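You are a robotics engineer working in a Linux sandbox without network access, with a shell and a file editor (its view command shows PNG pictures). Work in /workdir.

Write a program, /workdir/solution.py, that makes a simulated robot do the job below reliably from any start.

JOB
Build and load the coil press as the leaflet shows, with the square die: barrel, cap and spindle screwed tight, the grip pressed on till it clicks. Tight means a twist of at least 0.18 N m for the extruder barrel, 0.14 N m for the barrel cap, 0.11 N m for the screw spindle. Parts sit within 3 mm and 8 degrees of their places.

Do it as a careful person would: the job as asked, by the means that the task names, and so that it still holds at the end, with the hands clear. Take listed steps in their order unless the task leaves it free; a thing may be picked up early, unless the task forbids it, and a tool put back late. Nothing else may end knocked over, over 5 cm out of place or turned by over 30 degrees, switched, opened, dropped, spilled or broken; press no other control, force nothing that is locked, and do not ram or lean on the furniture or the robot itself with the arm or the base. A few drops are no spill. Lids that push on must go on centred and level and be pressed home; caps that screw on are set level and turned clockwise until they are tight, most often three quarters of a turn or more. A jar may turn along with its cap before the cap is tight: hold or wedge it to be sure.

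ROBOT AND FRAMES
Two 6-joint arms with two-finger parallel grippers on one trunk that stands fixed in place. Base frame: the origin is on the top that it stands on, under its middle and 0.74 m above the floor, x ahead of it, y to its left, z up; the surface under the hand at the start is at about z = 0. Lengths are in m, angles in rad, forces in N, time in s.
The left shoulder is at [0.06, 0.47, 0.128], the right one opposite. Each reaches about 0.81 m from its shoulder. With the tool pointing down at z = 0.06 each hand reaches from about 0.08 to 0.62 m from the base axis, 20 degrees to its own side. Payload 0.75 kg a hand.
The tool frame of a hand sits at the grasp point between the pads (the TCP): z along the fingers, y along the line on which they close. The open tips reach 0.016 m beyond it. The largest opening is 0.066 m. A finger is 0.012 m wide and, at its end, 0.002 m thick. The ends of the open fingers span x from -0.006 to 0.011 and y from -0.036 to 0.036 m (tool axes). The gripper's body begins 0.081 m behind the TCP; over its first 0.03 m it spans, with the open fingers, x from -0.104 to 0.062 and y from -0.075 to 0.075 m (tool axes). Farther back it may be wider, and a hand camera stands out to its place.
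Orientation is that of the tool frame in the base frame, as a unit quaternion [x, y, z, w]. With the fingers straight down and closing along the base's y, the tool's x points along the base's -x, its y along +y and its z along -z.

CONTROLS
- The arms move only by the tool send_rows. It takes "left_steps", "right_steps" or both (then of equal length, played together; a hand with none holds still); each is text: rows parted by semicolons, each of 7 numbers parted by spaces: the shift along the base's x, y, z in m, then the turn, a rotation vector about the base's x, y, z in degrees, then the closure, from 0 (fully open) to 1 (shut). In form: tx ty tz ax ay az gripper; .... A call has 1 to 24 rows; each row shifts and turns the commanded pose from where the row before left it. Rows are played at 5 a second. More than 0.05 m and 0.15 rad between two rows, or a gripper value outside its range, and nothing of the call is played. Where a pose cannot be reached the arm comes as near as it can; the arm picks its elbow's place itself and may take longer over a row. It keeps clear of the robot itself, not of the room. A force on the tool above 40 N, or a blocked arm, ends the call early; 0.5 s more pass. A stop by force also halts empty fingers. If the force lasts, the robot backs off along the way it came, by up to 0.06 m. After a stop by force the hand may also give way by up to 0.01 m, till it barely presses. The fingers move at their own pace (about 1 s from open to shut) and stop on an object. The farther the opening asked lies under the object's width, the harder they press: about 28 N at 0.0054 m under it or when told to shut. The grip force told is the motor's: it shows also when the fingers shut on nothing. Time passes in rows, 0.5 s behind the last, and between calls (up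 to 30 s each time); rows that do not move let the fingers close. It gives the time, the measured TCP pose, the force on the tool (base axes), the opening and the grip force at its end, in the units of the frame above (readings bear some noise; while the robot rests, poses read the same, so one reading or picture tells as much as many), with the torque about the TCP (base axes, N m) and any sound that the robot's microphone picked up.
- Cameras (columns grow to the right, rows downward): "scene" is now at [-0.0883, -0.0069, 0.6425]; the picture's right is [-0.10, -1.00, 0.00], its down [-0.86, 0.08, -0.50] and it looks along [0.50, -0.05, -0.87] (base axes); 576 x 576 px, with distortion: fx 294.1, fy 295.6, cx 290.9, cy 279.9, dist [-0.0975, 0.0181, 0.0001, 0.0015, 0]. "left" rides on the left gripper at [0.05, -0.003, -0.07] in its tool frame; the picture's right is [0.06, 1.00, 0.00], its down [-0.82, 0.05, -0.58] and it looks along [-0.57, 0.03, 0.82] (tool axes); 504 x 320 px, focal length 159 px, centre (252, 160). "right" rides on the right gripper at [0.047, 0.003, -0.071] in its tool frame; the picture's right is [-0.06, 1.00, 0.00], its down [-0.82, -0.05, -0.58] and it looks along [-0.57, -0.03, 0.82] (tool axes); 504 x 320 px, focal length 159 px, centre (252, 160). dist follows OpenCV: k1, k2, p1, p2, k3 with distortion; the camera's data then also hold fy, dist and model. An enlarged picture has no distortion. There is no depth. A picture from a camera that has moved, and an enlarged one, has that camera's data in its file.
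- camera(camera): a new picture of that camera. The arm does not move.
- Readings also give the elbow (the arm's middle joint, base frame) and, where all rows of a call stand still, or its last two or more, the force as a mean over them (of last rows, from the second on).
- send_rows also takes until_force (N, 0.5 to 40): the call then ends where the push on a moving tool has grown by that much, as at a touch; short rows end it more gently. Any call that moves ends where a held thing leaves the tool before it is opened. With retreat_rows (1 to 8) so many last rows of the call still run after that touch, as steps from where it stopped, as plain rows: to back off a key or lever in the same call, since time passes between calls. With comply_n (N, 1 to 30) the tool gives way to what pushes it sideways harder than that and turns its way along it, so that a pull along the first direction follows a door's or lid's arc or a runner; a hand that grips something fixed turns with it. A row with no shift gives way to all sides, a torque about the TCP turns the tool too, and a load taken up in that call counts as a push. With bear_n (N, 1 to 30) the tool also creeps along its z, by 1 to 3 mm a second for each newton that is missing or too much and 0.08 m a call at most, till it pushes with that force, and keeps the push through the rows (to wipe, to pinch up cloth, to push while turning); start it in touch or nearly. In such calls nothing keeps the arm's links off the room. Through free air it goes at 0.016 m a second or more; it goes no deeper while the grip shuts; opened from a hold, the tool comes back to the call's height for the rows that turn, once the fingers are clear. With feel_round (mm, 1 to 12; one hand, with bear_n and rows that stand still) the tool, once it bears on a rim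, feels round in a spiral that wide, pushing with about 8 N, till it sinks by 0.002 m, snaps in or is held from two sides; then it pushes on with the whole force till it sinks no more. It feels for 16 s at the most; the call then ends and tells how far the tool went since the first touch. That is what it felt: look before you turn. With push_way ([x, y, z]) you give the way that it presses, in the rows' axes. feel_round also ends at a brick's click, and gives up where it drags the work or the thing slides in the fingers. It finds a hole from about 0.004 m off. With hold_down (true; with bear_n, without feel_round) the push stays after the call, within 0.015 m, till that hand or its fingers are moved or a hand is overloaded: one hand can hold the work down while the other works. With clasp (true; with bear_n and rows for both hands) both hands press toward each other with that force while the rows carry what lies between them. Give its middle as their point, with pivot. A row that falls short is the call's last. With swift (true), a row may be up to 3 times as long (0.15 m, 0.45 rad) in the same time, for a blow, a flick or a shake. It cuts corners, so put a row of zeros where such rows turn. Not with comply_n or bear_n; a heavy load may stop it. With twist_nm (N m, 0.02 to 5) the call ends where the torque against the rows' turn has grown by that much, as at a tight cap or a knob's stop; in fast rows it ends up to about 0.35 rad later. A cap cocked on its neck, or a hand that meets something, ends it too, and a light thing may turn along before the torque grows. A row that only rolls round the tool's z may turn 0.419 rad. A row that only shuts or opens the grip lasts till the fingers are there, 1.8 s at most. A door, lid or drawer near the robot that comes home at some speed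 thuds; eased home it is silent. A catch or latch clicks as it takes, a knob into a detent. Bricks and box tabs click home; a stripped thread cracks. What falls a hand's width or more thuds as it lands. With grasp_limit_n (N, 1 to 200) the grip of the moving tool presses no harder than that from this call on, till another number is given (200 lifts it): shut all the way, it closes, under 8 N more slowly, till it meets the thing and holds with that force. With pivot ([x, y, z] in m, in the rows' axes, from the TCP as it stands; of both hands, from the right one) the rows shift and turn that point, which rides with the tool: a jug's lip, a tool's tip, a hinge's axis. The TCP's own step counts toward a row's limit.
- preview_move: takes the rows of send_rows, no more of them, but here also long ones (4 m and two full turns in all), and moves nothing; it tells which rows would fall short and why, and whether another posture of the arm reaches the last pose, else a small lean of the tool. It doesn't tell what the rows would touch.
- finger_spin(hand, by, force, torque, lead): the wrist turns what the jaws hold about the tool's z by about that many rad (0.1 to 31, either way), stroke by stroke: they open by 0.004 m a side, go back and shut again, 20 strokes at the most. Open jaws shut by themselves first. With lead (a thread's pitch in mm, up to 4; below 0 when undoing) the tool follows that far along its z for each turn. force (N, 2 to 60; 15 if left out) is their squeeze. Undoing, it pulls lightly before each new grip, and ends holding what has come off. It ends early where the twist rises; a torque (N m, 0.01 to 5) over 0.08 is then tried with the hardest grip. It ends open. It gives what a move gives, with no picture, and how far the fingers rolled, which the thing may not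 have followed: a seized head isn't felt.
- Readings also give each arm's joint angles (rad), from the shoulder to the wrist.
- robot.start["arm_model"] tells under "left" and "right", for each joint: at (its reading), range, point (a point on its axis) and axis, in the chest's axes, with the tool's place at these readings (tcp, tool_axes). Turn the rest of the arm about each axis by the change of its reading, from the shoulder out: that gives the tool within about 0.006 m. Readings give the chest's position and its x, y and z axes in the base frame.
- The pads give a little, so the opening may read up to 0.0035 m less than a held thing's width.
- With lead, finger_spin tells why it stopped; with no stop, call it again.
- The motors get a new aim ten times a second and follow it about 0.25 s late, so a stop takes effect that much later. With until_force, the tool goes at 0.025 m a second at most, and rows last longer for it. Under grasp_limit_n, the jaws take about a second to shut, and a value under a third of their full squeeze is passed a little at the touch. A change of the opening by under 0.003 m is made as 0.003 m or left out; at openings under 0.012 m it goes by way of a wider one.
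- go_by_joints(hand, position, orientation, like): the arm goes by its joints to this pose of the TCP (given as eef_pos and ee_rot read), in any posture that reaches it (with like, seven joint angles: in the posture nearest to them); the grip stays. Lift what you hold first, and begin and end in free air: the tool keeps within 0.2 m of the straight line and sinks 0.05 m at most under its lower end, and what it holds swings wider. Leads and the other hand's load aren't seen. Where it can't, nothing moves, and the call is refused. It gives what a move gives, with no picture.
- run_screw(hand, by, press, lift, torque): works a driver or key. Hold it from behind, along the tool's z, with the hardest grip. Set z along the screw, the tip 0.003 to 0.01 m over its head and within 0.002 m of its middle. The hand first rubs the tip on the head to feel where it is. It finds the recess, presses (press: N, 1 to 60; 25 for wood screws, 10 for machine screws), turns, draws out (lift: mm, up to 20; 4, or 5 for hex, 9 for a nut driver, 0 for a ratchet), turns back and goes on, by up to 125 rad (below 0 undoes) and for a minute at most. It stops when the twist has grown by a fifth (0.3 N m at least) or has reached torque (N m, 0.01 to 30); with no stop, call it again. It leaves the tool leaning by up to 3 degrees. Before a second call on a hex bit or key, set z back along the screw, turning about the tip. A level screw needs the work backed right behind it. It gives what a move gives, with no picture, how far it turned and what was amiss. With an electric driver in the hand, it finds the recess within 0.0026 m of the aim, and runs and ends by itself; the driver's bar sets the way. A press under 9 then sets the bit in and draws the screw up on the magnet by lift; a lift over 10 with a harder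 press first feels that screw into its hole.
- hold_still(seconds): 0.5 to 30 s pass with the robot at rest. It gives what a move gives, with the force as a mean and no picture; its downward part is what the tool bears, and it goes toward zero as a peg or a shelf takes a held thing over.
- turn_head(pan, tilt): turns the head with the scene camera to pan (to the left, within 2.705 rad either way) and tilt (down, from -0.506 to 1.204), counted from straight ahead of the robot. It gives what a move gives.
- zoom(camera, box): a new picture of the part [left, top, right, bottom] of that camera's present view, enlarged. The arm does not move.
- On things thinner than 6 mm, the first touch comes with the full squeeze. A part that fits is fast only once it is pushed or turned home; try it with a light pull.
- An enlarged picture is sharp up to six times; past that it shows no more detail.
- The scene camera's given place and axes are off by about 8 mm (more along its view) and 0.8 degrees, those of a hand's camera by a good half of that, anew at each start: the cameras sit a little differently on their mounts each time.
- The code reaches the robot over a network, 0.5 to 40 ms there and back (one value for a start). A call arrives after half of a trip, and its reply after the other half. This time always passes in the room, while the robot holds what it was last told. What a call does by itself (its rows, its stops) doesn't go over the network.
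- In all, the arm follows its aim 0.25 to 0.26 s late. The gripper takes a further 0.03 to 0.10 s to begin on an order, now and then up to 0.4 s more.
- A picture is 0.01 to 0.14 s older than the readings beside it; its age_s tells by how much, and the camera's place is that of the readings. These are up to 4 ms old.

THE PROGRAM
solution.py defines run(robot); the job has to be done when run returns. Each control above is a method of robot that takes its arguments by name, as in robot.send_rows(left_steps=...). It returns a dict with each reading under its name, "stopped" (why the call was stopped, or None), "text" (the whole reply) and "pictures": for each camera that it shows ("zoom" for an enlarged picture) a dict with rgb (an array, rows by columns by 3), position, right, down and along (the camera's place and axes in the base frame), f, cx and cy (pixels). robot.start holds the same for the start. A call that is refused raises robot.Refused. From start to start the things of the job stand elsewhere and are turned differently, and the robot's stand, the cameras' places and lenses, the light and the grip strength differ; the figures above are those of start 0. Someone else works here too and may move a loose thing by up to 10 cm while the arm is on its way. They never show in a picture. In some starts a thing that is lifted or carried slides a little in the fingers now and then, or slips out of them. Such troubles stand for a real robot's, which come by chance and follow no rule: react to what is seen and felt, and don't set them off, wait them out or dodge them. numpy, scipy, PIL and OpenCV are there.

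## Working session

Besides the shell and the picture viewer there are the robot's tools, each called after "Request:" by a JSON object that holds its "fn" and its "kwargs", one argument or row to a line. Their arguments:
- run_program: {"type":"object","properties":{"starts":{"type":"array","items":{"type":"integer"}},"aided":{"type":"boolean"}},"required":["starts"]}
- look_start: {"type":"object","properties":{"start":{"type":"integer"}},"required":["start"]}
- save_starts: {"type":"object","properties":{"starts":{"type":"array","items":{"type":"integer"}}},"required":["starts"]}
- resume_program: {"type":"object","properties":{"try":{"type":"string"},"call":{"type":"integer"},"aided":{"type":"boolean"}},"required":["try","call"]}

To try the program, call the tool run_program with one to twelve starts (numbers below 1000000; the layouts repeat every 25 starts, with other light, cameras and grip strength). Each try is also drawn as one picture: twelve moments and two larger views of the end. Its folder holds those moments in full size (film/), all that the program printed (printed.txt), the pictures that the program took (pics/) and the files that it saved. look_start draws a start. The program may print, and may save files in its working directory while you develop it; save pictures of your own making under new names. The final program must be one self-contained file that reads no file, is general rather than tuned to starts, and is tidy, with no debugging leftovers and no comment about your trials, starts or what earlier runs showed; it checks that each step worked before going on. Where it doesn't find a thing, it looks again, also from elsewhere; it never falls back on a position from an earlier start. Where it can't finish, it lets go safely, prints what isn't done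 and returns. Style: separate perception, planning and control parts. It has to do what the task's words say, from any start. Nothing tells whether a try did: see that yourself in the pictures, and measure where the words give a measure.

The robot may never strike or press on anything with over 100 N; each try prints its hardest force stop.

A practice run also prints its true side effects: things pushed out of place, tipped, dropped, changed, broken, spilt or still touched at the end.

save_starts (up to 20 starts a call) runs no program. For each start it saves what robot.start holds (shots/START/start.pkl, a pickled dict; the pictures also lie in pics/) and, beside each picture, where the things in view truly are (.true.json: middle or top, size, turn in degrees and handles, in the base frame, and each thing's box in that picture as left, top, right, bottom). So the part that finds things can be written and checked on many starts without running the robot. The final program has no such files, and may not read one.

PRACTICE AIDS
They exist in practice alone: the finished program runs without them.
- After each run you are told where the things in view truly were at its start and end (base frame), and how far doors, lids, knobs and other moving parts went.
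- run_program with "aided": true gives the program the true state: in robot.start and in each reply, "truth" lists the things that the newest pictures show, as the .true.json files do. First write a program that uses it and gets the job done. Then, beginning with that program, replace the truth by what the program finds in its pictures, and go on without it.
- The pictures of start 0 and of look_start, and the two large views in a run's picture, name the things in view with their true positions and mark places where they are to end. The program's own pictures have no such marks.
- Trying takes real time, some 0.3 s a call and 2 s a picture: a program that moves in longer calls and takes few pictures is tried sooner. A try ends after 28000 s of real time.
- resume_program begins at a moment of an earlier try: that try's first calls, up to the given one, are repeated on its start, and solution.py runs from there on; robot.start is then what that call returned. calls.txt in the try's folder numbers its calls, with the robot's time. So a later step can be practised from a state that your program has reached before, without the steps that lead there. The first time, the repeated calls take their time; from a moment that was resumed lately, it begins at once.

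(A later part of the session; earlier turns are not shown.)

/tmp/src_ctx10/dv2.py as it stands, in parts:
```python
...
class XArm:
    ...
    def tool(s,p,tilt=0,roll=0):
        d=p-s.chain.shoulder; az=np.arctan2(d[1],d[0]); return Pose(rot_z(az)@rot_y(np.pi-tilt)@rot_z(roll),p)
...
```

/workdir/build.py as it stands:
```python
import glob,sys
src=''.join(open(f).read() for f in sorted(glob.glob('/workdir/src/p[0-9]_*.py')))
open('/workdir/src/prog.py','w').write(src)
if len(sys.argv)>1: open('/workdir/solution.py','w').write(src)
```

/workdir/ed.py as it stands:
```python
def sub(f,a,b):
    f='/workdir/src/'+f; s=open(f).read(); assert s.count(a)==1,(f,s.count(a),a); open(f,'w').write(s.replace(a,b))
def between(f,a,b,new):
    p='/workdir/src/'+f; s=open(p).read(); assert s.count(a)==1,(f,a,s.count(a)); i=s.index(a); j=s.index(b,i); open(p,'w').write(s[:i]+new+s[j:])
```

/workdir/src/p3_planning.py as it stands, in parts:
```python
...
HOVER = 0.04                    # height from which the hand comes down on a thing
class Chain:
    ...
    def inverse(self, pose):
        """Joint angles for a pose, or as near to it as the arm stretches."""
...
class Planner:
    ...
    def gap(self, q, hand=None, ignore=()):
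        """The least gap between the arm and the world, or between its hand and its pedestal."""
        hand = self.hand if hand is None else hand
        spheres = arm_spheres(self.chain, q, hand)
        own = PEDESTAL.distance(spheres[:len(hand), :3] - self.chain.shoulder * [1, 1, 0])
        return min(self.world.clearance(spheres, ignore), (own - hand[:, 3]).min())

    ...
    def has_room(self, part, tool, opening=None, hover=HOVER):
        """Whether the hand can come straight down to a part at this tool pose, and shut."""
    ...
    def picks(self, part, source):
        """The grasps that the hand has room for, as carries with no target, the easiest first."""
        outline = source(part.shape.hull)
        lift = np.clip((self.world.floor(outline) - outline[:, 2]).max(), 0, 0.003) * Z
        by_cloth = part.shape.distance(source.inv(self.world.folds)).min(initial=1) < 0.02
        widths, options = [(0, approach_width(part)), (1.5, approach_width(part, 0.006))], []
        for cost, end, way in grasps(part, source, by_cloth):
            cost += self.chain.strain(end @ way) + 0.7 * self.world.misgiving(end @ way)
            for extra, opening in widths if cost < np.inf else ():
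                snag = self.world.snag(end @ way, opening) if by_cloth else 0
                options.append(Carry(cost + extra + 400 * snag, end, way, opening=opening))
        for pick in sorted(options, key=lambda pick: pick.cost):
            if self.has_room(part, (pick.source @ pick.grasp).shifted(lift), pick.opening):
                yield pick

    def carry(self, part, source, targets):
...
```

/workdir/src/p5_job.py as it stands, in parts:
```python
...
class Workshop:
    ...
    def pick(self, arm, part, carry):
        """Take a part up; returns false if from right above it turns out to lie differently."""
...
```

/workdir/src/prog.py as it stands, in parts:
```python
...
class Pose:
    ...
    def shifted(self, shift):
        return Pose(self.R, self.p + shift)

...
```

```bash
cd /workdir && cat src/p5_job.py && cat exp/s20.py
```

```text
# ======================================================================================
# Handling
# ======================================================================================

AREA = (-0.045, -0.6), (0.78, 0.6)      # the part of the table that the arms work on
COARSE, FINE = 0.003, 0.0008            # sizes of a pixel in views of all of it


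def in_area(point):
    return bool((point[:2] > AREA[0]).all() and (point[:2] < AREA[1]).all())


def leaning(pose, by, about, count=4):
    """The pose, and the pose tipped to several sides about a point."""
    return [pose] + [pose.turned(rot(by * heading(a)), about) for a in around(count)]


def matched(part, pose, seen):
    """A pose of a round part, moved onto a sighting of it without turning it about its axis."""
    seen = max(ends(part, seen), key=lambda end: end.axis @ pose.axis)
    axis = Z if seen.axis[2] > 0.994 else seen.axis
    middle = part.middle(pose)
    pose = pose.turned(turn_onto(pose.axis, axis), middle).shifted(part.middle(seen) - middle)
    if part is DIE:
        pose = pose @ Pose(rot_z(wrap((pose.inv @ seen).yaw, np.pi / 2)))
    return pose


def distinct(chain, tools, count):
    """The first few of some tool poses that differ clearly from each other."""
    chosen = []
    for tool in tools:
        if len(chosen) < count and all(
                joint_span(chain.inverse(tool), chain.inverse(other)) > 0.5 for other in chosen):
            chosen.append(tool)
    return chosen


class Workshop:
    """Finds, takes and lays down things with either arm, and keeps track of them."""

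    def __init__(self, robot):
        self.link = Link(robot)
        self.world = World()
        self.world.places[MAST] = Pose()
        self.arms = [Arm(self.link, "left"), Arm(self.link, "right")]
        self.scene = None
        self.cloths = None
        self.refuted = []       # parts, each with a point where a hand looked for it in vain
        self.last_seen = {}
        self.laid_down = []     # a part for each time that it was moved to another spot
        self.deeper = 0.0       # correction of a grasp's depth after the fingers have missed

    def planner(self, arm):
        return Planner(self.world, arm)

    def by_nearness(self, point):
        return sorted(self.arms, key=lambda arm: norm(arm.chain.shoulder - point))

    @property
    def builder(self):
        """The arm that reaches the press best."""
        return self.by_nearness(self.world.places[STAND].p)[0]

    def travel(self, arm, tool):
        for _ in range(3):
            if postures := self.planner(arm).route(arm.chain.inverse(tool)):
                if stopped := arm.travel(postures):
                    raise Trouble(stopped)
                return
            arm.line(self.planner(arm).escape())
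        raise Trouble(f"the {arm.hand} arm has no free way")

    def park(self, arm):
        if not arm.parked:
            side = np.sign(arm.chain.shoulder[1])
            self.travel(arm, arm.chain.facing(arm.chain.shoulder + [0.24, 0.12 * side, 0.15]))
            arm.parked = True

    def go(self, arm, tool):
        """Bring the tool to a pose through free air, with the other arm out of the way."""
        self.park(self.arms[arm is self.arms[0]])
        arm.parked = False
        self.travel(arm, tool)

    def set_up(self, pan):
        """Find everything with the head turned so, and tie both arms to what it sees."""
        self.link("turn_head", pan=pan, tilt=1.05)
        self.scene = View(self.link("camera", camera="scene")["pictures"]["scene"])
        self.find_furniture()
        self.survey()
        for arm in self.by_nearness(self.world.places[STAND].p)[::-1]:
            self.calibrate(arm)

    def photograph(self):
        """Enlarged views of the whole table from the head, with the arms aside."""
        for arm in self.arms:
            self.park(arm)
        xs, ys = (np.linspace(a, b, 2 + int((b - a) / 0.44)) for a, b in zip(*AREA))
        tiles = [np.array([(x, y, 0) for x in xs[i:i + 2] for y in ys[j:j + 2]])
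                 for i in range(len(xs) - 1) for j in range(len(ys) - 1)]
        return [take_view(self.link, "scene", self.scene, tile, 0.012) for tile in tiles]

    def table_view(self, views, grain):
        """The head's views joined to one of the table from above, the robot itself hidden."""
        table = overhead(views, *AREA, grain)
        table.hide([0.056 * heading(a) + back * X for a in around(12) for back in (0, -0.15)], 1)
        for arm in self.arms:
            table.hide(PEDESTAL.hull + arm.chain.shoulder * [1, 1, 0], 1)
        return table

    def find_furniture(self):
        """Find the leaflet and the board, and correct the scene camera's pose by the board."""
        views = self.photograph()
        leaflet = find_leaflet(self.table_view(views, COARSE))
        coarse, fine = overhead(views, *AREA, COARSE), overhead(views, *AREA, FINE)
        for table, face in product((coarse, fine), leaflet_faces(leaflet)):
            table.hide(face, 3)
        board = find_board(coarse, fine, np.append(np.mean(AREA, axis=0), 0))
        if board.score < 0.25:
            raise Trouble("the board is not in sight")
        level = Pose().turned(turn_onto(board.pose.axis, Z), self.scene.pose.p)
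        level = level.shifted(-level(board.pose.p)[2] * Z)
        for view in [self.scene, *views]:
            view.pose = level @ view.pose
        self.world.places[BOARD] = level @ board.pose
        self.world.places[LEAFLET] = find_leaflet(self.table_view(views, COARSE))

    def survey(self):
        """Find the press, the cloths and all loose parts from the head."""
        world, table = self.world, self.table_view(self.photograph(), FINE)
        self.hide_leaflet(table)
        stand = find_stand(table, world.press(), world.floor)
        if stand.edges > 0.35 and norm(stand.pose.p - world.places.get(STAND, Pose()).p) > 0.015:
            world.move_press(Pose(rot_z(stand.pose.yaw), [*stand.pose.p[:2], BOARD.height]))
        if STAND not in world.places:
            raise Trouble("the stand is not in sight")
        for part in [STAND, *world.built]:
            table.hide_body(part.shape, world.places[part])
        cloths, corner = find_cloths(table), table.on_level((0, 0), 0)
        world.places.pop(self.cloths, None)
        self.cloths = Part("cloths", None, Heap(cloths[::4, ::4], 4 * table.pixel_size(corner)))
        world.places[self.cloths] = Pose(rot_z(np.pi), corner)
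        table.hide_mask(cloths | find_floor(table))
        loose = [part for part in ORDER + BYSTANDERS if part not in world.built]
        for part, seen in find_parts(table, loose, world.floor, self.refuted).items():
            known = world.places.get(part)
            if not known or seen.score > 0.45 and part.apart(seen.pose, known) > 0.015:
                world.places[part] = seen.pose

    def hide_leaflet(self, view):
        for face in leaflet_faces(self.world.places[LEAFLET]):
            view.hide(face, 6)

    def search(self, part):
        """Look for a lost part: from the head, and then from the hands near where it last was."""
        world = self.world
        self.survey()
        if part in world.places and sum(other is part for other, _ in self.refuted) < 2:
            return
        last = self.last_seen.get(part, world.places[STAND].p)
        points = [np.array([x, y, 0]) for x in np.arange(0.03, 0.75, 0.17)
                  for y in np.arange(-0.425, 0.43, 0.17)]
        for point in sorted(points, key=lambda point: norm(point - last))[:12]:
            arm = self.by_nearness(point)[0]
            for tool in self.planner(arm).viewpoints(point, (0.2, 0.26))[:1]:
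                self.go(arm, tool)
                view = arm.look(point + 0.11 * np.array([X, -X, Y, -Y]))
                self.hide_leaflet(view)
                for other, pose in world.places.items():
                    if other is not part and other in [STAND, *ORDER, *BYSTANDERS]:
                        view.hide_body(other.shape, pose, 1)
                for seen in sorted(scan(view, part, world.floor), key=lambda seen: -seen.score):
                    if seen.sure and in_area(part.middle(seen.pose)):
                        world.places[part] = seen.pose
                        return
        if part not in world.places:
            self.refuted = []
            raise Trouble(f"the {part.name} is nowhere to be seen")

    def sight(self, arm, part, guesses, radius, shape=None, doubt=FREE):
        """Look for a part, or another shape in its frame, near some guessed poses."""
        colour = None if shape else part.colour
        shape = shape or part.shape
        outline = shape.hull[:32 * len(shape.tubes)]
        view = arm.look(np.vstack([guess(outline) for guess in guesses]), radius + 0.005,
                        arm.part is not part)
        seen = locate(view, shape, colour, guesses, radius, doubt, 12 if part in UNDERSIDES else 4)
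        if part is DIE and arm.part is not DIE:     # only its hole tells it from the empty boss
            seen.all_round *= min(judge(view, SQUARE_HOLE, None, seen.pose).edges / 0.65, 1)
        return seen

    def calibrate(self, arm):
        """Find the arm's joint zero errors by the stand, or else by another upright part."""
        for part in (STAND, CAP, RING, DIE, PISTON):
            pose = self.world.places.get(part)
            if pose and pose.axis[2] > 0.99:
                choices = self.planner(arm).viewpoints(pose.at(part.height), (0.08, 0.13, 0.2))
                if len(choices) >= 20 and self.calibrate_by(arm, part, choices):
                    return
        raise Trouble(f"the {arm.hand} hand's views do not agree with each other")

    def calibrate_by(self, arm, part, choices):
        """Look at a landmark from very different postures; returns whether the views agree."""
        pose, top = self.world.places[part], Pose(p=0.9 * part.height * Z)
        height = self.world.floor(pose.p) + (RAILS[part].height if part in RAILS else 0) + top.p[2]
        place = surveyed = self.scene.on_level(self.scene.project(pose(top.p)), height)
        taken, sightings, misfit = [], [], np.inf
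        while len(taken) < 12 and len(sightings) < 7:
            tool = choices[0] if not taken else max(choices, key=lambda tool: min(
                joint_span(arm.chain.inverse(tool), q) for q in taken) - arm.chain.strain(tool)
                - 5 * norm(tool.p - place))
            choices.remove(tool)
            taken.append(arm.chain.inverse(tool))
            self.go(arm, tool)
            if len(taken) == 1:
                arm.cast += colour_cast(arm.look(), self.world.places[BOARD])
            doubt = (0.07, 0.035, 0.02)[min(len(sightings), 2)]
            guess = Pose(rot_z(pose.yaw), place - top.p)
            seen = self.sight(arm, part, leaning(guess, 1.5 * doubt, place), doubt)
            if seen.edges > 0.55 and seen.colour > 0.3:
                sightings.append((arm.q - arm.offsets, arm.pose.inv @ seen.pose @ top))
                arm.offsets, place, misfit = fit_offsets(arm.chain, sightings, surveyed)
        agree = len(sightings) >= 4 and misfit < 2 and norm(surveyed - place) < 0.04
        if agree:
            arm.rebase(surveyed - place)
        else:
            arm.offsets = np.zeros(6)
        return agree

    def make_out(self, arm, part, middle):
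        """The pose of a loose part near a point, whichever way it rests; None if it is not seen."""
        guesses, seen = attitudes(part, middle, True), Sighting(None)
        for farther, doubt in ((0, RESTING), (0, FREE), (-0.09, FREE), (0.09, FREE))[part.stands:]:
            if not seen.sure or part.stands and seen.edges < 0.7:
                shifted = [guess.shifted(farther * (middle - arm.eye)) for guess in guesses]
                seen = max(seen, self.sight(arm, part, shifted, 0.03, doubt=doubt),
                           key=lambda seen: (seen.sure, seen.score))
        if not (seen.sure and in_area(part.middle(seen.pose))):
            return None
        pose = max(ends(part, seen.pose), key=lambda end: end.axis[2])
        if part.stands and 0.5 < pose.axis[2] < 0.994:      # a tilt shows poorly from above
            guesses = [pose.turned(turn_onto(pose.axis, Z), pose.at(share * part.height))
                       for share in (0.5, 1)]
            upright = self.sight(arm, part, guesses, 0.005, doubt=UPRIGHT)
            leeway = 0.1 if seen.edges > 0.65 else 0.2
            if upright.edges > seen.edges - (leeway if self.world.may_lean(part, pose) else 0.3):
                pose = upright.pose
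        self.last_seen[part] = part.middle(pose)
        return self.world.rested(part, matched(part, pose, pose), arm.eye, 0.002)

    def recognise(self, arm, part, middle):
        """Like make_out, but it also tells the underside of the cap or the grip from the top.

        That takes a view of one end; the black grip also has to show its side.
        """
        pose = self.make_out(arm, part, middle)
        if not pose or part not in UNDERSIDES:
            return pose

        def amiss(tool):
            facing = abs(unit(tool(arm.mount.p) - part.middle(pose)) @ pose.axis)
            return max(0.55 - facing, (facing - 0.85) * (part is GRIP), 0)

        if amiss(arm.pose):
            tools = self.planner(arm).viewpoints(part.middle(pose))
            self.go(arm, min([arm.pose, *tools], key=amiss))
            pose = self.make_out(arm, part, part.middle(pose)) or pose
        near, far = sorted([pose, part.flipped(pose)], key=lambda end: norm(end.p - arm.eye))
        hollow = self.sight(arm, part, [near], 0.005, UNDERSIDES[part], CLOSE).score > 0.65
        return near if hollow else far

    def find(self, arm, part):
        """Look at a loose part and its neighbours from close by, from elsewhere if need be."""
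        places = self.world.places
        middle = part.middle(places[part])
        self.last_seen.setdefault(part, middle)
        arm.open()
        for tool in distinct(arm.chain, self.planner(arm).viewpoints(middle), 2):
            self.go(arm, tool)
            if pose := self.recognise(arm, part, middle):
                places[part] = pose
                for other in self.world.neighbours(part, 0.03):
                    seen = self.sight(arm, other, [places[other]], 0.012)
                    if seen.sure:
                        places[other] = self.world.rested(other, seen.pose, arm.eye, 0.002)
                    elif other in self.world.neighbours(part, -0.004):
                        self.forget(other)
                return self.trace_cloth(arm, part)
            self.world.mishaps.append(tool)
        self.forget(part)
        raise Trouble(f"the {part.name} is not where it was seen")

    def trace_cloth(self, arm, part):
        """Note closely where a cloth comes near a part, so that the fingers do not pinch it."""
        pose, steps = self.world.places[part], np.arange(-0.07, 0.07, 0.0015)
        outline, self.world.folds = pose(part.shape.hull), np.empty((0, 3))
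        if self.cloths.shape.distance(self.world.places[self.cloths].inv(outline)).min() < 0.04:
            view = arm.look(outline, 0.025)
            view.hide_body(part.shape, pose)
            level = part.middle(pose) + np.array(list(product(steps, steps, [0])))
            self.world.folds = find_folds(view, level)

    def forget(self, part):
        """Note that a part is not at its supposed place."""
        self.refuted.append((part, part.middle(self.world.places.pop(part))))

    def pick(self, arm, part, carry):
        """Take a part up; returns false if from right above it turns out to lie differently."""
        world, tool = self.world, carry.source @ carry.grasp
        world.mishaps.append(tool)      # until the part is in the fingers
        arm.open(carry.opening)
        self.go(arm, tool.shifted(HOVER * Z))
        seen = self.sight(arm, part, [carry.source], 0.01, part.shape)
        agrees = part.apart(seen.pose, carry.source) < 0.005
        if not (seen.sure or agrees and seen.edges > 0.4):
            del world.places[part]
            if pose := self.recognise(arm, part, part.middle(carry.source)):
                world.places[part] = pose
                return False
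            raise Trouble(f"the {part.name} does not lie as it was seen")
        source = matched(part, carry.source, seen.pose)
        if unit(arm.eye - part.middle(source))[2] > 0.7:    # from above, its height shows poorly
            source = world.rested(part, source, arm.eye, 0.006)
        world.places[part] = source
        if angle_between(source.axis, carry.source.axis) > 0.25:
            return False
        tool = (source @ carry.grasp).shifted(-self.deeper * Z)
        arm.line(tool.shifted(0.003 * Z))
        arm.settle(tool, aside=0.0015, height=0.001 if part is RING else 0.0015, tilt=0.03)
        if norm(arm.pose(PINCH) - tool(PINCH)) > 0.008:
            self.let_go(arm, part)
            raise Trouble(f"the fingers did not get down to the {part.name}")
        arm.shut(part.squeeze)
        if not -0.004 < arm.opening - part.width < max(0.1 * part.width, 0.002):
            with_rail = part in RAILS and arm.opening > part.width
            self.deeper = wrap(self.deeper + (-0.0015 if with_rail else 0.0015), 0.0075)
            self.let_go(arm, part)
            raise Trouble(f"the fingers missed the {part.name}")
        self.deeper, world.mishaps = 0.0, []
        arm.part, arm.held = part, arm.pose.inv @ source
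        del world.places[part]
        self.refuted = [pair for pair in self.refuted if pair[0] is not part]
        if part in RAILS:
            world.places.setdefault(RAILS[part], Pose(world.places[BOARD].R, source.at(-0.008)))
        arm.line(tool.shifted(HOVER * Z))
        self.check_load(arm)
        return True

    def check_load(self, arm):
        """Measure how the part sits in the fingers now: it may have slid or slipped out."""
        part, pose = arm.part, arm.load
        self.last_seen[part] = pose.p
        if arm.opening < part.width - 0.0045 and part is not SPINDLE or arm.opening < 0.002:
            arm.open()
            raise Trouble(f"the {part.name} slipped out of the fingers")
        seen = self.sight(arm, part, [pose], 0.004, part.shape)
        if seen.edges < (0.5 if part is SPINDLE else 0.6):
            pivoted = [pose.turned(rot(angle * arm.pose.R[:, 1]), arm.pose(PINCH))
                       for angle in np.arange(-0.75, 0.76, 0.15)]
            other = self.sight(arm, part, pivoted, 0.015, part.shape)
            seen = other if other.score > seen.score + 0.06 else seen
        if seen.edges > 0.45:
            arm.held = arm.pose.inv @ seen.pose @ Pose(rot_z(
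                0 if part is DIE else (seen.pose.inv @ pose).yaw))

    def let_go(self, arm, part):
        """Open the fingers and draw the hand up, clear of the part."""
        arm.open(approach_width(part, 0.014))
        arm.line(arm.pose.shifted(0.035 * Z - 0.01 * arm.pose.axis))

    def lay_down(self, arm, carry):
        part, tool = arm.part, carry.target @ carry.grasp
        self.go(arm, tool.shifted(HOVER * Z))
        self.check_load(arm)
        level = arm.carrying(carry.target, tool)
        if self.planner(arm).has_room(part, level.shifted(0.004 * Z)):
            tool = level
        above = (tool @ arm.held)(part.shape.hull)[:, 2].min() - self.world.floor(carry.target.p)
        arm.line(tool.shifted((0.006 - above) * Z))
        arm.line(tool.shifted((-0.002 - above) * Z), 0.002)
        self.world.places[part] = arm.load
        self.laid_down.append(part)
        self.let_go(arm, part)

    def put_aside(self, arm):
        """Lay what an arm holds on the board: ready for a new grasp, or else just as it is held."""
        carry = ferrying(self.world, arm.part, arm, self.builder)
        if carry.cost == np.inf:
            carry = self.planner(arm).unloading()
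        self.lay_down(arm, carry)

    def choose(self, arm, part, easy):
        """The best way for an arm to carry a loose part, and whether that leads to the press."""
        direct = self.planner(arm).delivery(part, self.world.places[part])
        if direct.cost > easy:
            staged = ferrying(self.world, part, arm, self.builder, direct.cost + 0.5)
            if staged.cost < np.inf:
                return staged, False
        return direct, True

    def take(self, part, easy):
        """Take a loose part in a grasp that reaches the press, or lay it where one does.

        A way to the press that costs no more than easy is taken at once.
        """
        source = self.world.places[part]
        costs = {arm: self.planner(arm).delivery(part, source).cost for arm in self.arms}
        arms = [arm for arm in self.by_nearness(source.p)
                if self.planner(arm).viewpoints(part.middle(source))]
        for arm in sorted(arms, key=lambda arm: min(costs[arm], easy)):
            self.find(arm, part)
            for _ in range(2):
                carry, direct = self.choose(arm, part, easy)
                if carry.cost == np.inf:
                    break
                if self.pick(arm, part, carry):
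                    return None if direct else self.lay_down(arm, carry)
        self.cloths.shape.give += 0.008
        if not arms:
            self.forget(part)
        raise Trouble(f"no hand can take the {part.name} as it lies")

    def fetch(self, part):
        """Returns the arm that then holds the part, ready for the press."""
        for moves in range(5):
            for arm in self.arms:
                if arm.part is part:
                    return arm
            if self.laid_down.count(part) >= 8:
                break
            if part not in self.world.places:
                self.search(part)
            self.take(part, 2.1 + 0.6 * moves ** 2)
        raise Trouble(f"no grasp of the {part.name} reaches the press")
import sys; sys.path.insert(0,'/workdir/src')
import os; os.chdir('/tmp')
from dw import *
d='/workdir/runs/071_start1023/'
w=pickle.load(open(d+'ck_7.pkl','rb')); fix(w)
_,log=pickle.load(open(d+'log.pkl','rb'))
arm=w.arms[1]
ax=unit(np.array([.04,-.99,.15]))
w.world.places[SPINDLE]=Pose(turn_onto(Z,ax),np.array([405.4,91.1,19.0])/1000)
for n in (533,535,536,537,538):
    r=log[n][2]
    if 'right_eef_pos' not in r: continue
    w.link.now=r
    if n==535 or n==533: arm.open=None
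    pl=Planner(w.world,arm); c=pl.delivery(SPINDLE,w.world.places[SPINDLE])
    goal=arm.chain.inverse((c.source@c.grasp).shifted(HOVER*Z))
    print(n,log[n][0],'q',np.round(arm.q,2),'goal',np.round(goal,2),'gaps %.3f %.3f'%(pl.gap(arm.q),pl.gap(goal)),'op',arm.opening, pl.route(goal) is not None)
    for name,q in (('start',arm.q),('goal',goal)):
        sp=arm_spheres(arm.chain,q,pl.hand)
        print('   ',name,{t.name[-8:]:round(1000*float((t.shape.distance(P.inv(sp[:,:3]))-sp[:,3]).min())) for t,P in w.world.places.items() if (t.shape.distance(P.inv(sp[:,:3]))-sp[:,3]).min()<.04})
    print('   line',[round(1000*pl.gap(q)) for q in np.linspace(arm.q,goal,12)])
    for by in (.12,.25,.45,.7):
        print('   up',by,[round(1000*pl.gap(q)) for q in np.linspace(goal,goal+by*np.array([0,-1,.2,0,.5,0]),6)],[round(1000*pl.gap(q)) for q in np.linspace(arm.q,arm.q+by*np.array([0,-1,.2,0,.5,0]),6)])
T=(c.source@c.grasp)
print([round(1000*pl.gap(arm.chain.inverse(T.shifted(h*Z))),1) for h in np.arange(0,.15,.01)])
w.world.mishaps.append(T); c=Planner(w.world,arm).delivery(SPINDLE,w.world.places[SPINDLE]); T=(c.source@c.grasp)
print(c.cost,[round(1000*pl.gap(arm.chain.inverse(T.shifted(h*Z))),1) for h in np.arange(0,.15,.01)], pl.route(arm.chain.inverse(T.shifted(HOVER*Z))) is not None)
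```

```bash
cd /workdir && python build.py && OMP_NUM_THREADS=1 timeout 500 python exp/s20.py 2>&1 | cut -c1-220
```

```text
533 send_rows q [0.96 0.41 1.59 0.03 0.53 2.51] goal [0.84 0.66 1.17 0.43 0.97 2.19] gaps 0.033 0.002 op 0.0661 False
    start {'leaflet': 33}
    goal {'stand': 40, ' spindle': 32, 'uare die': 36, 'r barrel': 3, 'lay plug': 14, 'r piston': 8, 'rrel cap': 2}
   line [33, 36, 34, 29, 26, 23, 18, 13, 8, 4, 1, 2]
   up 0.12 [2, -1, -1, 5, 10, 11] [33, 36, 41, 46, 48, 52]
   up 0.25 [2, -1, 10, 20, 41, 63] [33, 41, 49, 57, 63, 71]
   up 0.45 [2, 10, 32, 72, 92, 100] [33, 48, 61, 73, 83, 92]
   up 0.7 [2, 16, 76, 100, 100, 100] [33, 56, 74, 89, 99, 100]
535 send_rows q [0.96 0.42 1.58 0.02 0.53 2.51] goal [0.84 0.66 1.17 0.43 0.97 2.19] gaps 0.038 0.002 op 0.0429 False
    start {'leaflet': 38}
    goal {'stand': 40, ' spindle': 25, 'uare die': 36, 'r barrel': 3, 'lay plug': 14, 'r piston': 8, 'rrel cap': 2}
   line [38, 38, 33, 29, 25, 23, 18, 12, 8, 4, 1, 2]
   up 0.12 [2, -1, -1, 5, 10, 11] [38, 43, 47, 50, 54, 58]
   up 0.25 [2, -1, 10, 20, 41, 63] [38, 47, 55, 62, 69, 75]
   up 0.45 [2, 10, 32, 72, 92, 100] [38, 53, 66, 77, 87, 95]
   up 0.7 [2, 16, 76, 100, 100, 100] [38, 61, 78, 93, 100, 100]
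536 send_rows q [0.94 0.36 1.63 0.04 0.56 2.47] goal [0.84 0.66 1.17 0.43 0.97 2.19] gaps 0.045 0.002 op 0.0429 False
    start {}
    goal {'stand': 40, ' spindle': 25, 'uare die': 36, 'r barrel': 3, 'lay plug': 14, 'r piston': 8, 'rrel cap': 2}
   line [45, 39, 33, 27, 22, 18, 16, 12, 7, 2, 0, 2]
   up 0.12 [2, -1, -1, 5, 10, 11] [45, 47, 52, 57, 62, 66]
   up 0.25 [2, -1, 10, 20, 41, 63] [45, 52, 62, 71, 77, 82]
   up 0.45 [2, 10, 32, 72, 92, 100] [45, 61, 75, 84, 92, 98]
   up 0.7 [2, 16, 76, 100, 100, 100] [45, 69, 86, 97, 100, 100]
537 send_rows q [0.93 0.3  1.67 0.06 0.57 2.45] goal [0.84 0.66 1.17 0.43 0.97 2.19] gaps 0.052 0.002 op 0.0429 False
    start {}
    goal {'stand': 40, ' spindle': 25, 'uare die': 36, 'r barrel': 3, 'lay plug': 14, 'r piston': 8, 'rrel cap': 2}
   line [52, 44, 37, 30, 24, 18, 13, 11, 7, 2, -1, 2]
   up 0.12 [2, -1, -1, 5, 10, 11] [52, 54, 57, 61, 67, 73]
   up 0.25 [2, -1, 10, 20, 41, 63] [52, 57, 68, 78, 82, 88]
   up 0.45 [2, 10, 32, 72, 92, 100] [52, 65, 81, 89, 96, 100]
   up 0.7 [2, 16, 76, 100, 100, 100] [52, 76, 90, 99, 100, 100]
538 send_rows q [0.93 0.22 1.74 0.05 0.58 2.46] goal [0.84 0.66 1.17 0.43 0.97 2.19] gaps 0.057 0.002 op 0.0429 False
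    start {}
    goal {'stand': 40, ' spindle': 25, 'uare die': 36, 'r barrel': 3, 'lay plug': 14, 'r piston': 8, 'rrel cap': 2}
   line [57, 58, 53, 43, 34, 26, 19, 14, 10, 4, 0, 2]
   up 0.12 [2, -1, -1, 5, 10, 11] [57, 60, 63, 65, 68, 71]
   up 0.25 [2, -1, 10, 20, 41, 63] [57, 63, 69, 74, 78, 82]
   up 0.45 [2, 10, 32, 72, 92, 100] [57, 68, 76, 83, 89, 93]
   up 0.7 [2, 16, 76, 100, 100, 100] [57, 73, 84, 92, 95, 94]
[3.4, 3.4, 3.4, 3.4, 2.1, -1.9, -1.9, 0.2, 9.8, 9.8, 11.5, 18.2, 26.8, 36.0, 45.6]
1.6886629243489926 [3.4, 3.4, 3.4, 3.4, 2.1, -1.9, -1.9, 0.2, 9.8, 9.8, 11.5, 18.2, 26.8, 36.0, 45.6] False
```

```bash
cd /workdir && cat src/p6_build.py
```

```text
# ======================================================================================
# The job
# ======================================================================================

TRIMS = np.array([(0, 0), (2, 0), (-2, 0), (0, 1.3), (0, -1.3)]) / 1000    # ahead and aside


class Job:
    """Builds the press on its stand, one part after the other."""

    def __init__(self, shop):
        self.shop, self.world = shop, shop.world
        self.surveyor = None    # the arm that measured the press last

    @property
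    def stand(self):
        return self.world.places[STAND]

    def build(self):
        for part in ORDER:
            self.install(part)
            self.world.built.append(part)
            self.world.move_press(self.stand)
            print(f"The {part.name} is in place.")

    def install(self, part):
        """Bring a part to its seat, taking up the work again wherever a trouble has left it."""
        on_press = False
        for _ in range(15):
            try:
                pose = None
                if not on_press:
                    pose = self.deliver(self.shop.fetch(part), part)
                    on_press = True
                if self.complete(part, pose):
                    return
                on_press = False
            except Trouble as trouble:
                print(f"Trouble: {trouble}.")
                on_press = on_press or self.recover(part)
        raise Trouble(f"the {part.name} could not be built in")

    def recover(self, part):
        """After a trouble on the way; returns whether the part may have come down on the press."""
        self.surveyor = None
        for arm in self.shop.arms:
            try:
                if arm.part:
                    self.shop.check_load(arm)
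                    if part.thread and has_entered(part, self.stand.inv @ arm.load):
                        self.shop.let_go(arm, part)
            except Trouble as trouble:
                print(f"Trouble: {trouble}.")
        lost = part not in self.world.places and not any(arm.part for arm in self.shop.arms)
        return lost and norm((self.shop.last_seen.get(part, Z) - self.stand.p)[:2]) < 0.04

    def measure_press(self, arm, level, radius):
        """Correct the press's place at a level over its foot; returns whether it was seen."""
        seen = self.shop.sight(arm, STAND, [self.stand], radius, self.world.press(), STANDING)
        if seen.edges > 0.45:
            self.world.move_press(Pose(self.stand.R, seen.pose.at(level) - level * Z))
            self.surveyor = arm
        return seen.edges > 0.45

    def find_press(self, arm, tool, level):
        """Measure the press afresh from near a tool pose, past what the hand holds."""
        vantages = self.shop.planner(arm).vantages(tool, self.world.press(), self.stand,
                                                   self.stand.at(level - 0.012)[2])
        for radius, vantage in zip((0.012, 0.03), vantages[::3]):
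            self.shop.go(arm, vantage)
            if self.measure_press(arm, level, radius):
                return
        self.shop.put_aside(arm)
        self.shop.survey()
        raise Trouble("the press was not where it had stood")

    def inspect(self, arm, part, guesses, radius, doubt=CLOSE):
        """A sighting of a part on the press, its pose given in the stand's frame."""
        height = self.stand.inv(guesses[0].p)[2]
        below = [(other.shape, other.seat - height) for other in [STAND, *self.world.built]]
        seen = self.shop.sight(arm, part, guesses, radius, stacked([(part.shape, 0)], below), doubt)
        pose = max(ends(part, seen.pose), key=lambda end: end.axis[2])
        return replace(seen, pose=self.stand.inv @ pose)

    def line_up(self, arm, part):
        """Hold the part just over the press; returns the tool pose at which it enters."""
        planner = self.shop.planner(arm)
        way = arm.held.inv
        cost, target = planner.setting(part, way, planner.entries(part, way))
        if cost == np.inf:
            self.shop.put_aside(arm)
            raise Trouble(f"the {part.name} sat awry in the fingers")
        self.find_press(arm, target @ way, part.entry)
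        target = Pose(target.R, self.stand.at(part.entry))
        self.shop.go(arm, (target @ way).shifted(0.02 * Z))
        self.shop.check_load(arm)
        return arm.carrying(target, target @ way)

    def hook_on(self, arm, level, trim):
        """Hang the ring's far side over the boss, draw it taut, then lower the held side.

        It is drawn by the waist alone, which gives most and leaves the hand's height as it is.
        """
        foot, bore, waist = level(arm.held.p), 2 * RING.shape.tubes[0, 2], arm.chain.shoulder
        swept = np.cross(Z, foot - waist)
        sense = np.sign(swept @ (level(PINCH) - foot))
        ahead = sense * unit(swept)
        aside, far = np.cross(Z, ahead), foot - bore / 2 * ahead
        hook = level.inv(far)

        def ring(tip, pull, depth):
            return level.turned(rot(tip * aside), far).shifted(
                (pull + trim[1]) * ahead + 0.6 * trim[0] * aside - depth * Z)

        arm.line(ring(RING.tip, -0.0035, -0.006), 0.006)
        arm.settle(ring(RING.tip, -0.0035, -0.002), hook, 0.0008, 0.002, 0.03, tries=5)
        arm.settle(ring(RING.tip, -0.0035, 0.004), hook, 0.001, 0.0012, 0.04, tries=5)
        arm.line(arm.pose.turned(rot_z(sense * 0.0085 / norm(swept)), waist), 0.002, force=0 * Z)
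        for share, pull in ((0.5, 0.004), (1, 0.003)):
            depth = max(far[2] - arm.pose(hook)[2], 0.0035)
            tip = RING.tip + share * (-min((depth + 0.0005) / bore, 0.13) - RING.tip)
            arm.line(ring(tip, pull, min(depth, 0.005)), 0.003, force=0 * Z)
        sunk = far[2] + 0.0015 - arm.pose(TIPS)[:, 2].min()
        if sunk > 0:        # the inner finger must not be wedged beside the boss as it opens
            arm.settle(arm.pose.shifted((sunk + 0.0005) * Z), PINCH, 0.001, 0.0008, 0.04, tries=3)

    def lead_in(self, arm, part, level, trim):
        """Dip the part's low edge in, slide it on until that touches, then set it level.

        Returns the angle by which it was then turned into its thread.
        """
        turn = self.shop.planner(arm).first_turn(part, level)[1] if part.thread else 0
        foot, ahead = level(arm.held.p), heading(bearing(level))
        if arm.chain.strain(level.turned(rot(part.tip * np.cross(Z, ahead)), foot)) == np.inf:
            ahead = -ahead
        aside = np.cross(Z, ahead)
        shift, slide = trim[0] * ahead + trim[1] * aside, 0.0025 * abs(np.sign(part.tip)) * ahead
        tilted = level.turned(rot(part.tip * aside), foot).shifted(shift)
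        over, push = tilted.shifted(0.01 * Z - slide), -2.5 * Z
        arm.line(over, 0.006)
        arm.settle(over, arm.held.p, 0.0008, 0.003, 0.03, tries=6)
        arm.line(tilted.shifted(-slide), 0.002, force=push)
        arm.line(tilted.shifted(-0.001 * Z + slide), 0.001, force=push)
        down = level.shifted(shift + 0.4 * slide - part.sink * Z)
        if part is DIE:     # lightly held, it stays flat in its recess while the hand turns
            arm.shut(9)
        arm.line(down, 0.003, force=push / 2)
        if part.thread:
            arm.swing(down.shifted(-0.4 * slide), self.stand.p, -turn, force=push / 2)
        return turn

    def deliver(self, arm, part):
        """Bring the held part into the press and let go; returns its pose in the stand's frame."""
        for trim in TRIMS:
            level, turn = self.line_up(arm, part), 0
            if part is RING:
                self.hook_on(arm, level, trim)
            else:
                turn = self.lead_in(arm, part, level, trim)
            seen = self.inspect(arm, part, [arm.load], 0.004)
            pose = seen.pose if seen.edges > 0.5 else self.stand.inv @ arm.load
            if is_hooked(pose) if part is RING else has_entered(part, pose):
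                if part is GRIP and not arm.bear_down():
                    break
                self.world.places[part] = self.stand @ pose
                self.shop.let_go(arm, part)
                return pose
            print(f"The {part.name} stayed on the rim.")
            self.withdraw(arm, part, turn)
        arm.line(arm.pose.shifted(0.03 * Z), 0.005)
        self.shop.put_aside(arm)
        raise Trouble(f"the {part.name} would not go in")

    def withdraw(self, arm, part, turn):
        """Turn a part back and lift it off the press, but leave it there if its thread holds it."""
        arm.shut(part.squeeze)
        if turn:
            arm.swing(arm.pose, self.stand.p, turn, force=Z)
        tool, height = arm.pose, arm.load.p[2]
        arm.line(tool.shifted(0.016 * Z), 0.005)
        self.shop.check_load(arm)
        if part.thread and arm.load.p[2] < height + 0.007:
            arm.line(tool, 0.005, force=0 * Z)
            self.shop.let_go(arm, part)
            raise Trouble(f"the {part.name} does not come off again")
        arm.line(tool.shifted(0.025 * Z), 0.005)

    def complete(self, part, delivered):
        """Tighten and check a part that was left on the press; false if it has to be taken anew.

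        delivered is its pose when it was let go, if it was let go on purpose.
        """
        arm, pose = self.shop.builder, delivered
        arm.open()
        if not (delivered and part.thread and arm is self.surveyor):
            pose = self.examine(arm, part, 0.4 if delivered and part is not RING else 0.55)
        if pose and (part.thread and has_entered(part, pose)
                     or part is SPINDLE and is_upright(pose)):
            pose = self.screw(arm, part, min(pose.p[2], part.entry - 0.006 * (part is SPINDLE)))
        if pose and is_seated(part, pose) and (delivered or part is not GRIP):
            return True
        print(f"The {part.name} is not in its seat.")
        self.world.places.pop(part, None)
        if pose:
            self.world.places[part] = self.stand @ pose
        return False

    def examine(self, arm, part, enough):
        """The pose of a part in or on the press in the stand's frame, or None if it is not there.

        A sighting at its seat that scores enough ends the search; any other has to be clearer.
        """
        planner, middle = self.shop.planner(arm), self.stand.at(part.seat + part.height / 2)
        if part in CHARGE:
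            tools = planner.overviews(self.stand.at(part.entry))
        else:
            tools = planner.viewpoints(middle, (0.06, 0.1), 0.7 * (part in (DIE, SPINDLE)))
        may_stick = part.thread or part is RING
        heights = np.arange(part.seat, part.entry, 0.004) if may_stick else [part.seat]
        doubtful = Sighting(None)
        for tool in distinct(arm.chain, tools, 2):
            self.shop.go(arm, tool)
            if arm is not self.surveyor:
                self.measure_press(arm, part.entry, 0.012)
            within = self.inspect(arm, part, [Pose(self.stand.R, self.stand.at(height))
                                              for height in heights], 0.003,
                                  SNUG if part in CHARGE else CLOSE)
            if within.score > enough and (part.thread or is_seated(part, within.pose)):
                return within.pose
            above = self.stand.at(part.entry + part.height / 3)
            upon = self.inspect(arm, part, attitudes(part, above, True), 0.03, FREE)
            seen = max(within, upon, key=lambda seen: seen.score)
            if seen.score > 0.6:
                return seen.pose
            if seen.score > doubtful.score and (seen.score > 0.45 if seen is within else seen.sure):
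                doubtful = seen
        return doubtful.pose

    def screw(self, arm, part, height):
        """Screw a part tight, or else out again if it sticks; returns its pose on the stand."""
        self.world.places[part] = Pose(p=self.stand.at(height))
        lean, first, angle = self.shop.planner(arm).stroke(part, self.world.places[part])
        way = grasp(part, first, lean)
        self.shop.go(arm, way.shifted(self.stand.at(height + part.height - part.hold + 0.02)))
        arm.line(way.shifted(self.stand.at(height)))
        pose, tight = self.tighten(arm, part, way, angle, self.gauge(arm, part, height))
        if not tight:
            print(f"The {part.name} sticks in its thread and is turned out again.")
            top, lead = part.entry - 0.005, part.thread.rise * angle
            for height in np.arange(pose.p[2], top + part.thread.pitch, lead):
                start = grasp(part, first - angle, lean).shifted(self.stand.at(min(height, top)))
                self.stroke(arm, part, start, -angle, 3)
            pose = self.gauge(arm, part, top)
        self.shop.let_go(arm, part)
        return pose

    def tighten(self, arm, part, way, angle, pose):
        """Turn a part down stroke by stroke; returns its pose and whether it is tight."""
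        lead, stalls = part.thread.rise * angle, 0
        for _ in range(20):
            height, stops = pose.p[2], []
            count = max(1 + int(0.001 / lead), min(int((height - part.seat) / lead), 4))
            while len(stops) < count and sum(stops[-2:]) < 2:
                start = way.shifted(self.stand.at(max(height - len(stops) * lead, part.seat)))
                stops.append(self.stroke(arm, part, start, angle, stalls))
            pose = self.gauge(arm, part, max(height - count * lead, part.seat))
            stalls = stalls + 1 if height - pose.p[2] < 0.4 * len(stops) * lead else 0
            if is_seated(part, pose) and (sum(stops[-2:]) == 2 or stalls + any(stops) > 1):
                print(f"The {part.name} is down and turns no more",
                      f"under a twist of {part.thread.sought:.2f} N m." if any(stops) else
                      "before the fingers slip.")
                return pose, True
            if stalls == 3:
                break
        return pose, False

    def stroke(self, arm, part, start, angle, vigour):
        """Grip, turn clockwise, open and swing back; returns whether the twist ended the turn."""
        axis, thread = self.stand.p, part.thread
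        arm.settle(start, aside=0.002, height=0.0025, tilt=0.05, tries=3)
        arm.shut(thread.squeeze * 1.15 ** vigour)
        inward = {"force": -(3 + vigour) * Z, "twist_nm": thread.sought}
        options = inward if angle > 0 else {"force": Z}
        stopped = arm.swing(start, axis, -angle, thread.rise * angle, **options)
        done = wrap(bearing(start) - bearing(arm.pose))
        arm.open(approach_width(part, 0.014))
        arm.swing(start.turned(rot_z(-done), axis).shifted(-thread.rise * done * Z), axis, done)
        return "torque grew" in (stopped or "")

    def gauge(self, arm, part, height):
        """Measure a screwed part between the open fingers, and by it the press's place."""
        seen = self.inspect(arm, part, [Pose(p=self.stand.at(height + more))
                                        for more in (0, 0.002, -0.002)], 0.004)
        if seen.edges < 0.4:
            self.shop.let_go(arm, part)
            raise Trouble(f"the {part.name} is out of sight")
        drift = 0.6 * seen.pose.at(part.hold) * [1, 1, 0]
        self.world.move_press(self.stand @ Pose(p=drift))
        self.world.places[part] = Pose(p=self.stand.at(seen.pose.p[2]))
        return seen.pose.shifted(-drift)


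def is_upright(pose, aside=0.006):
    """Whether a pose in the stand's frame stands on the press's axis."""
    return norm(pose.p[:2]) < aside and angle_between(pose.axis, Z) < np.radians(6)


def has_entered(part, pose):
    """Whether a part's whole foot, posed in the stand's frame, is past the rim that takes it."""
    radius = 0.005 if part in (SPINDLE, GRIP) else part.shape.bounds[1][0]
    highest = pose.p[2] + 0.5 * radius * np.sin(angle_between(pose.axis, Z))
    if part is DIE and abs(wrap(pose.yaw, np.pi / 2)) > np.radians(5):
        return False
    if part is DIE and norm(pose.p[:2]) < 0.001:    # centred, it drops in once it is let go
        highest -= 0.0015
    depth = 0.006 if part in CHARGE else {DIE: 0.0005, SPINDLE: 0.0045}.get(part, 0.0015)
    return highest < part.entry - depth and norm(pose.p[:2]) < (0.018 if part is SPINDLE else 0.008)


def is_hooked(pose):
    """Whether the held ring, posed in the stand's frame, hangs round the boss with its far side."""
    lowest = pose.p[2] - 0.023 * np.sin(angle_between(pose.axis, Z))
    return lowest < RING.entry - 0.001 and norm(pose.p[:2]) < 0.003


def is_seated(part, pose):
    """Whether a pose in the stand's frame is the part's place; the barrel pushes the ring home."""
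    if part is RING:
        return pose.p[2] + 0.022 * np.sin(angle_between(pose.axis, Z)) < part.entry - 0.0015
    if part in (RED_PLUG, WHITE_PLUG):
        return pose.p[2] < part.entry - part.height
    square = part is not DIE or abs(wrap(pose.yaw, np.pi / 2)) < np.radians(8)
    return (square and abs(pose.p[2] - part.seat) < {DIE: 0.0017, GRIP: 0.01}.get(part, 0.0035)
            and is_upright(pose, 0.01 if part is GRIP else 0.005))


def retreat(shop):
    """Put down whatever is still held and take both hands out of the way."""
    for step, arm in product((shop.put_aside, shop.park), shop.arms):
        try:
            if arm.part or step == shop.park:
                step(arm)
        except Trouble as trouble:
            print(f"Trouble: {trouble}.")


def run(robot):
    shop = Workshop(robot)
    try:
        for pan in (0, 0.15, -0.15):
            try:
                shop.set_up(pan)
                break
            except Trouble as trouble:
                print(f"Trouble: {trouble}.")
        else:
            raise Trouble("the work place could not be made out")
        Job(shop).build()
        print("The coil press is built and loaded.")
    except Trouble as trouble:
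        missing = ", ".join(part.name for part in ORDER if part not in shop.world.built)
        print(f"Stopped: {trouble}. Not built in: {missing}.")
    retreat(shop)
```

```bash
cd /workdir && cat > /tmp/e.py <<'EOF'
from ed import *
sub('p3_planning.py','''            if self.has_room(part, (pick.source @ pick.grasp).shifted(lift), pick.opening):
                yield pick
''','''            tool = (pick.source @ pick.grasp).shifted(lift)
            if (self.has_room(part, tool, pick.opening)
                    and self.gap(self.chain.inverse(tool.shifted(1.5 * HOVER * Z))) > 0.004):
                yield pick
''')
EOF
PYTHONPATH=. python /tmp/e.py && python build.py && OMP_NUM_THREADS=1 timeout 500 python exp/s20.py 2>&1 | grep -v "   up\|start" | cut -c1-200; awk 'length>100' src/p[0-9]_*.py; ls exp | tr '\n' ' '
```

```text
533 send_rows q [0.96 0.41 1.59 0.03 0.53 2.51] goal [0.88 0.59 1.3  0.32 0.78 2.17] gaps 0.033 0.008 op 0.0661 True
    goal {' spindle': 27, 'r barrel': 14, 'lay plug': 26, 'r piston': 19, 'rrel cap': 8}
   line [33, 35, 36, 32, 29, 26, 24, 21, 17, 14, 11, 8]
535 send_rows q [0.96 0.42 1.58 0.02 0.53 2.51] goal [0.88 0.59 1.3  0.32 0.78 2.17] gaps 0.038 0.008 op 0.0429 True
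    goal {' spindle': 21, 'r barrel': 14, 'lay plug': 26, 'r piston': 19, 'rrel cap': 8}
   line [38, 39, 35, 31, 28, 25, 23, 21, 17, 14, 11, 8]
536 send_rows q [0.94 0.36 1.63 0.04 0.56 2.47] goal [0.88 0.59 1.3  0.32 0.78 2.17] gaps 0.045 0.008 op 0.0429 True
    goal {' spindle': 21, 'r barrel': 14, 'lay plug': 26, 'r piston': 19, 'rrel cap': 8}
   line [45, 40, 35, 30, 26, 22, 19, 18, 16, 13, 10, 8]
537 send_rows q [0.93 0.3  1.67 0.06 0.57 2.45] goal [0.88 0.59 1.3  0.32 0.78 2.17] gaps 0.052 0.008 op 0.0429 True
    goal {' spindle': 21, 'r barrel': 14, 'lay plug': 26, 'r piston': 19, 'rrel cap': 8}
   line [52, 45, 39, 33, 27, 23, 19, 16, 14, 12, 10, 8]
538 send_rows q [0.93 0.22 1.74 0.05 0.58 2.46] goal [0.88 0.59 1.3  0.32 0.78 2.17] gaps 0.057 0.008 op 0.0429 True
    goal {' spindle': 21, 'r barrel': 14, 'lay plug': 26, 'r piston': 19, 'rrel cap': 8}
   line [57, 59, 55, 46, 38, 31, 25, 20, 16, 14, 10, 8]
[4.1, 6.6, 8.1, 8.6, 8.2, 8.2, 9.3, 15.5, 15.5, 17.6, 23.6, 31.6, 40.3, 45.6, 50.1]
1.936220107479556 [4.1, 6.6, 8.1, 8.6, 8.2, 8.2, 9.3, 15.5, 15.5, 17.6, 23.6, 31.6, 40.3, 45.6, 50.1] True
__pycache__ a1.py a2.py a3.py a4.py a5.py a6.py a7.py a8.py a9.py b1.py bad1.pkl bad2.pkl bad7.pkl c1.py ck_barrel1.pkl ck_barrel2.pkl ck_barrel3.pkl ck_barreldown.pkl ck_barrelheld.pkl ck_cal0.pkl ck_calL.pkl ck_cap1.pkl ck_capheld.pkl ck_capon.pkl ck_clay.pkl ck_die0.pkl ck_dieheld.pkl ck_gripdone.pkl ck_gripdown.pkl ck_gripheld.pkl ck_gripon.pkl ck_gripover.pkl ck_piston.pkl ck_ring0.pkl ck_ringheld.pkl ck_sp1.pkl ck_spdown.pkl ck_spheld.pkl ck_spover.pkl ck_white.pkl d1.py d2.py d3.py d4.pkl d4.py d5.py e1.py f1.py g1.py g2.pkl g2.py g3.py g4.py g5.py g6.py g7.py h1.py h2.py h3.py h4.py h5.py k1.py k2.py k3.py k4.py k5.py k6.py k7.py m1.py m2.py m3.py mount8.pkl n1.py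 n2.py n3.py n4.py n5.py o1.py o10.py o11.py o12.py o2.py o3.py o4.py o5.py o6.py o7.py o8.py o9.py p1.py q1.py q10.py q11.py q2.py q3.py q4.py q5.py q6.py q7.py q8.py q9.py r1.pkl r1.py r2.py r3.py r4.pkl r4.py r5.py r6.py r7.py r8.py s1.py s10.py s11.py s12.py s13.py s14.py s15.py s16.py s17.py s18.py s19.py s2.py s20.py s3.py s4.py s5.py s6.py s7.py s8.py s9.py stand.pkl t1.py t2.py 
```

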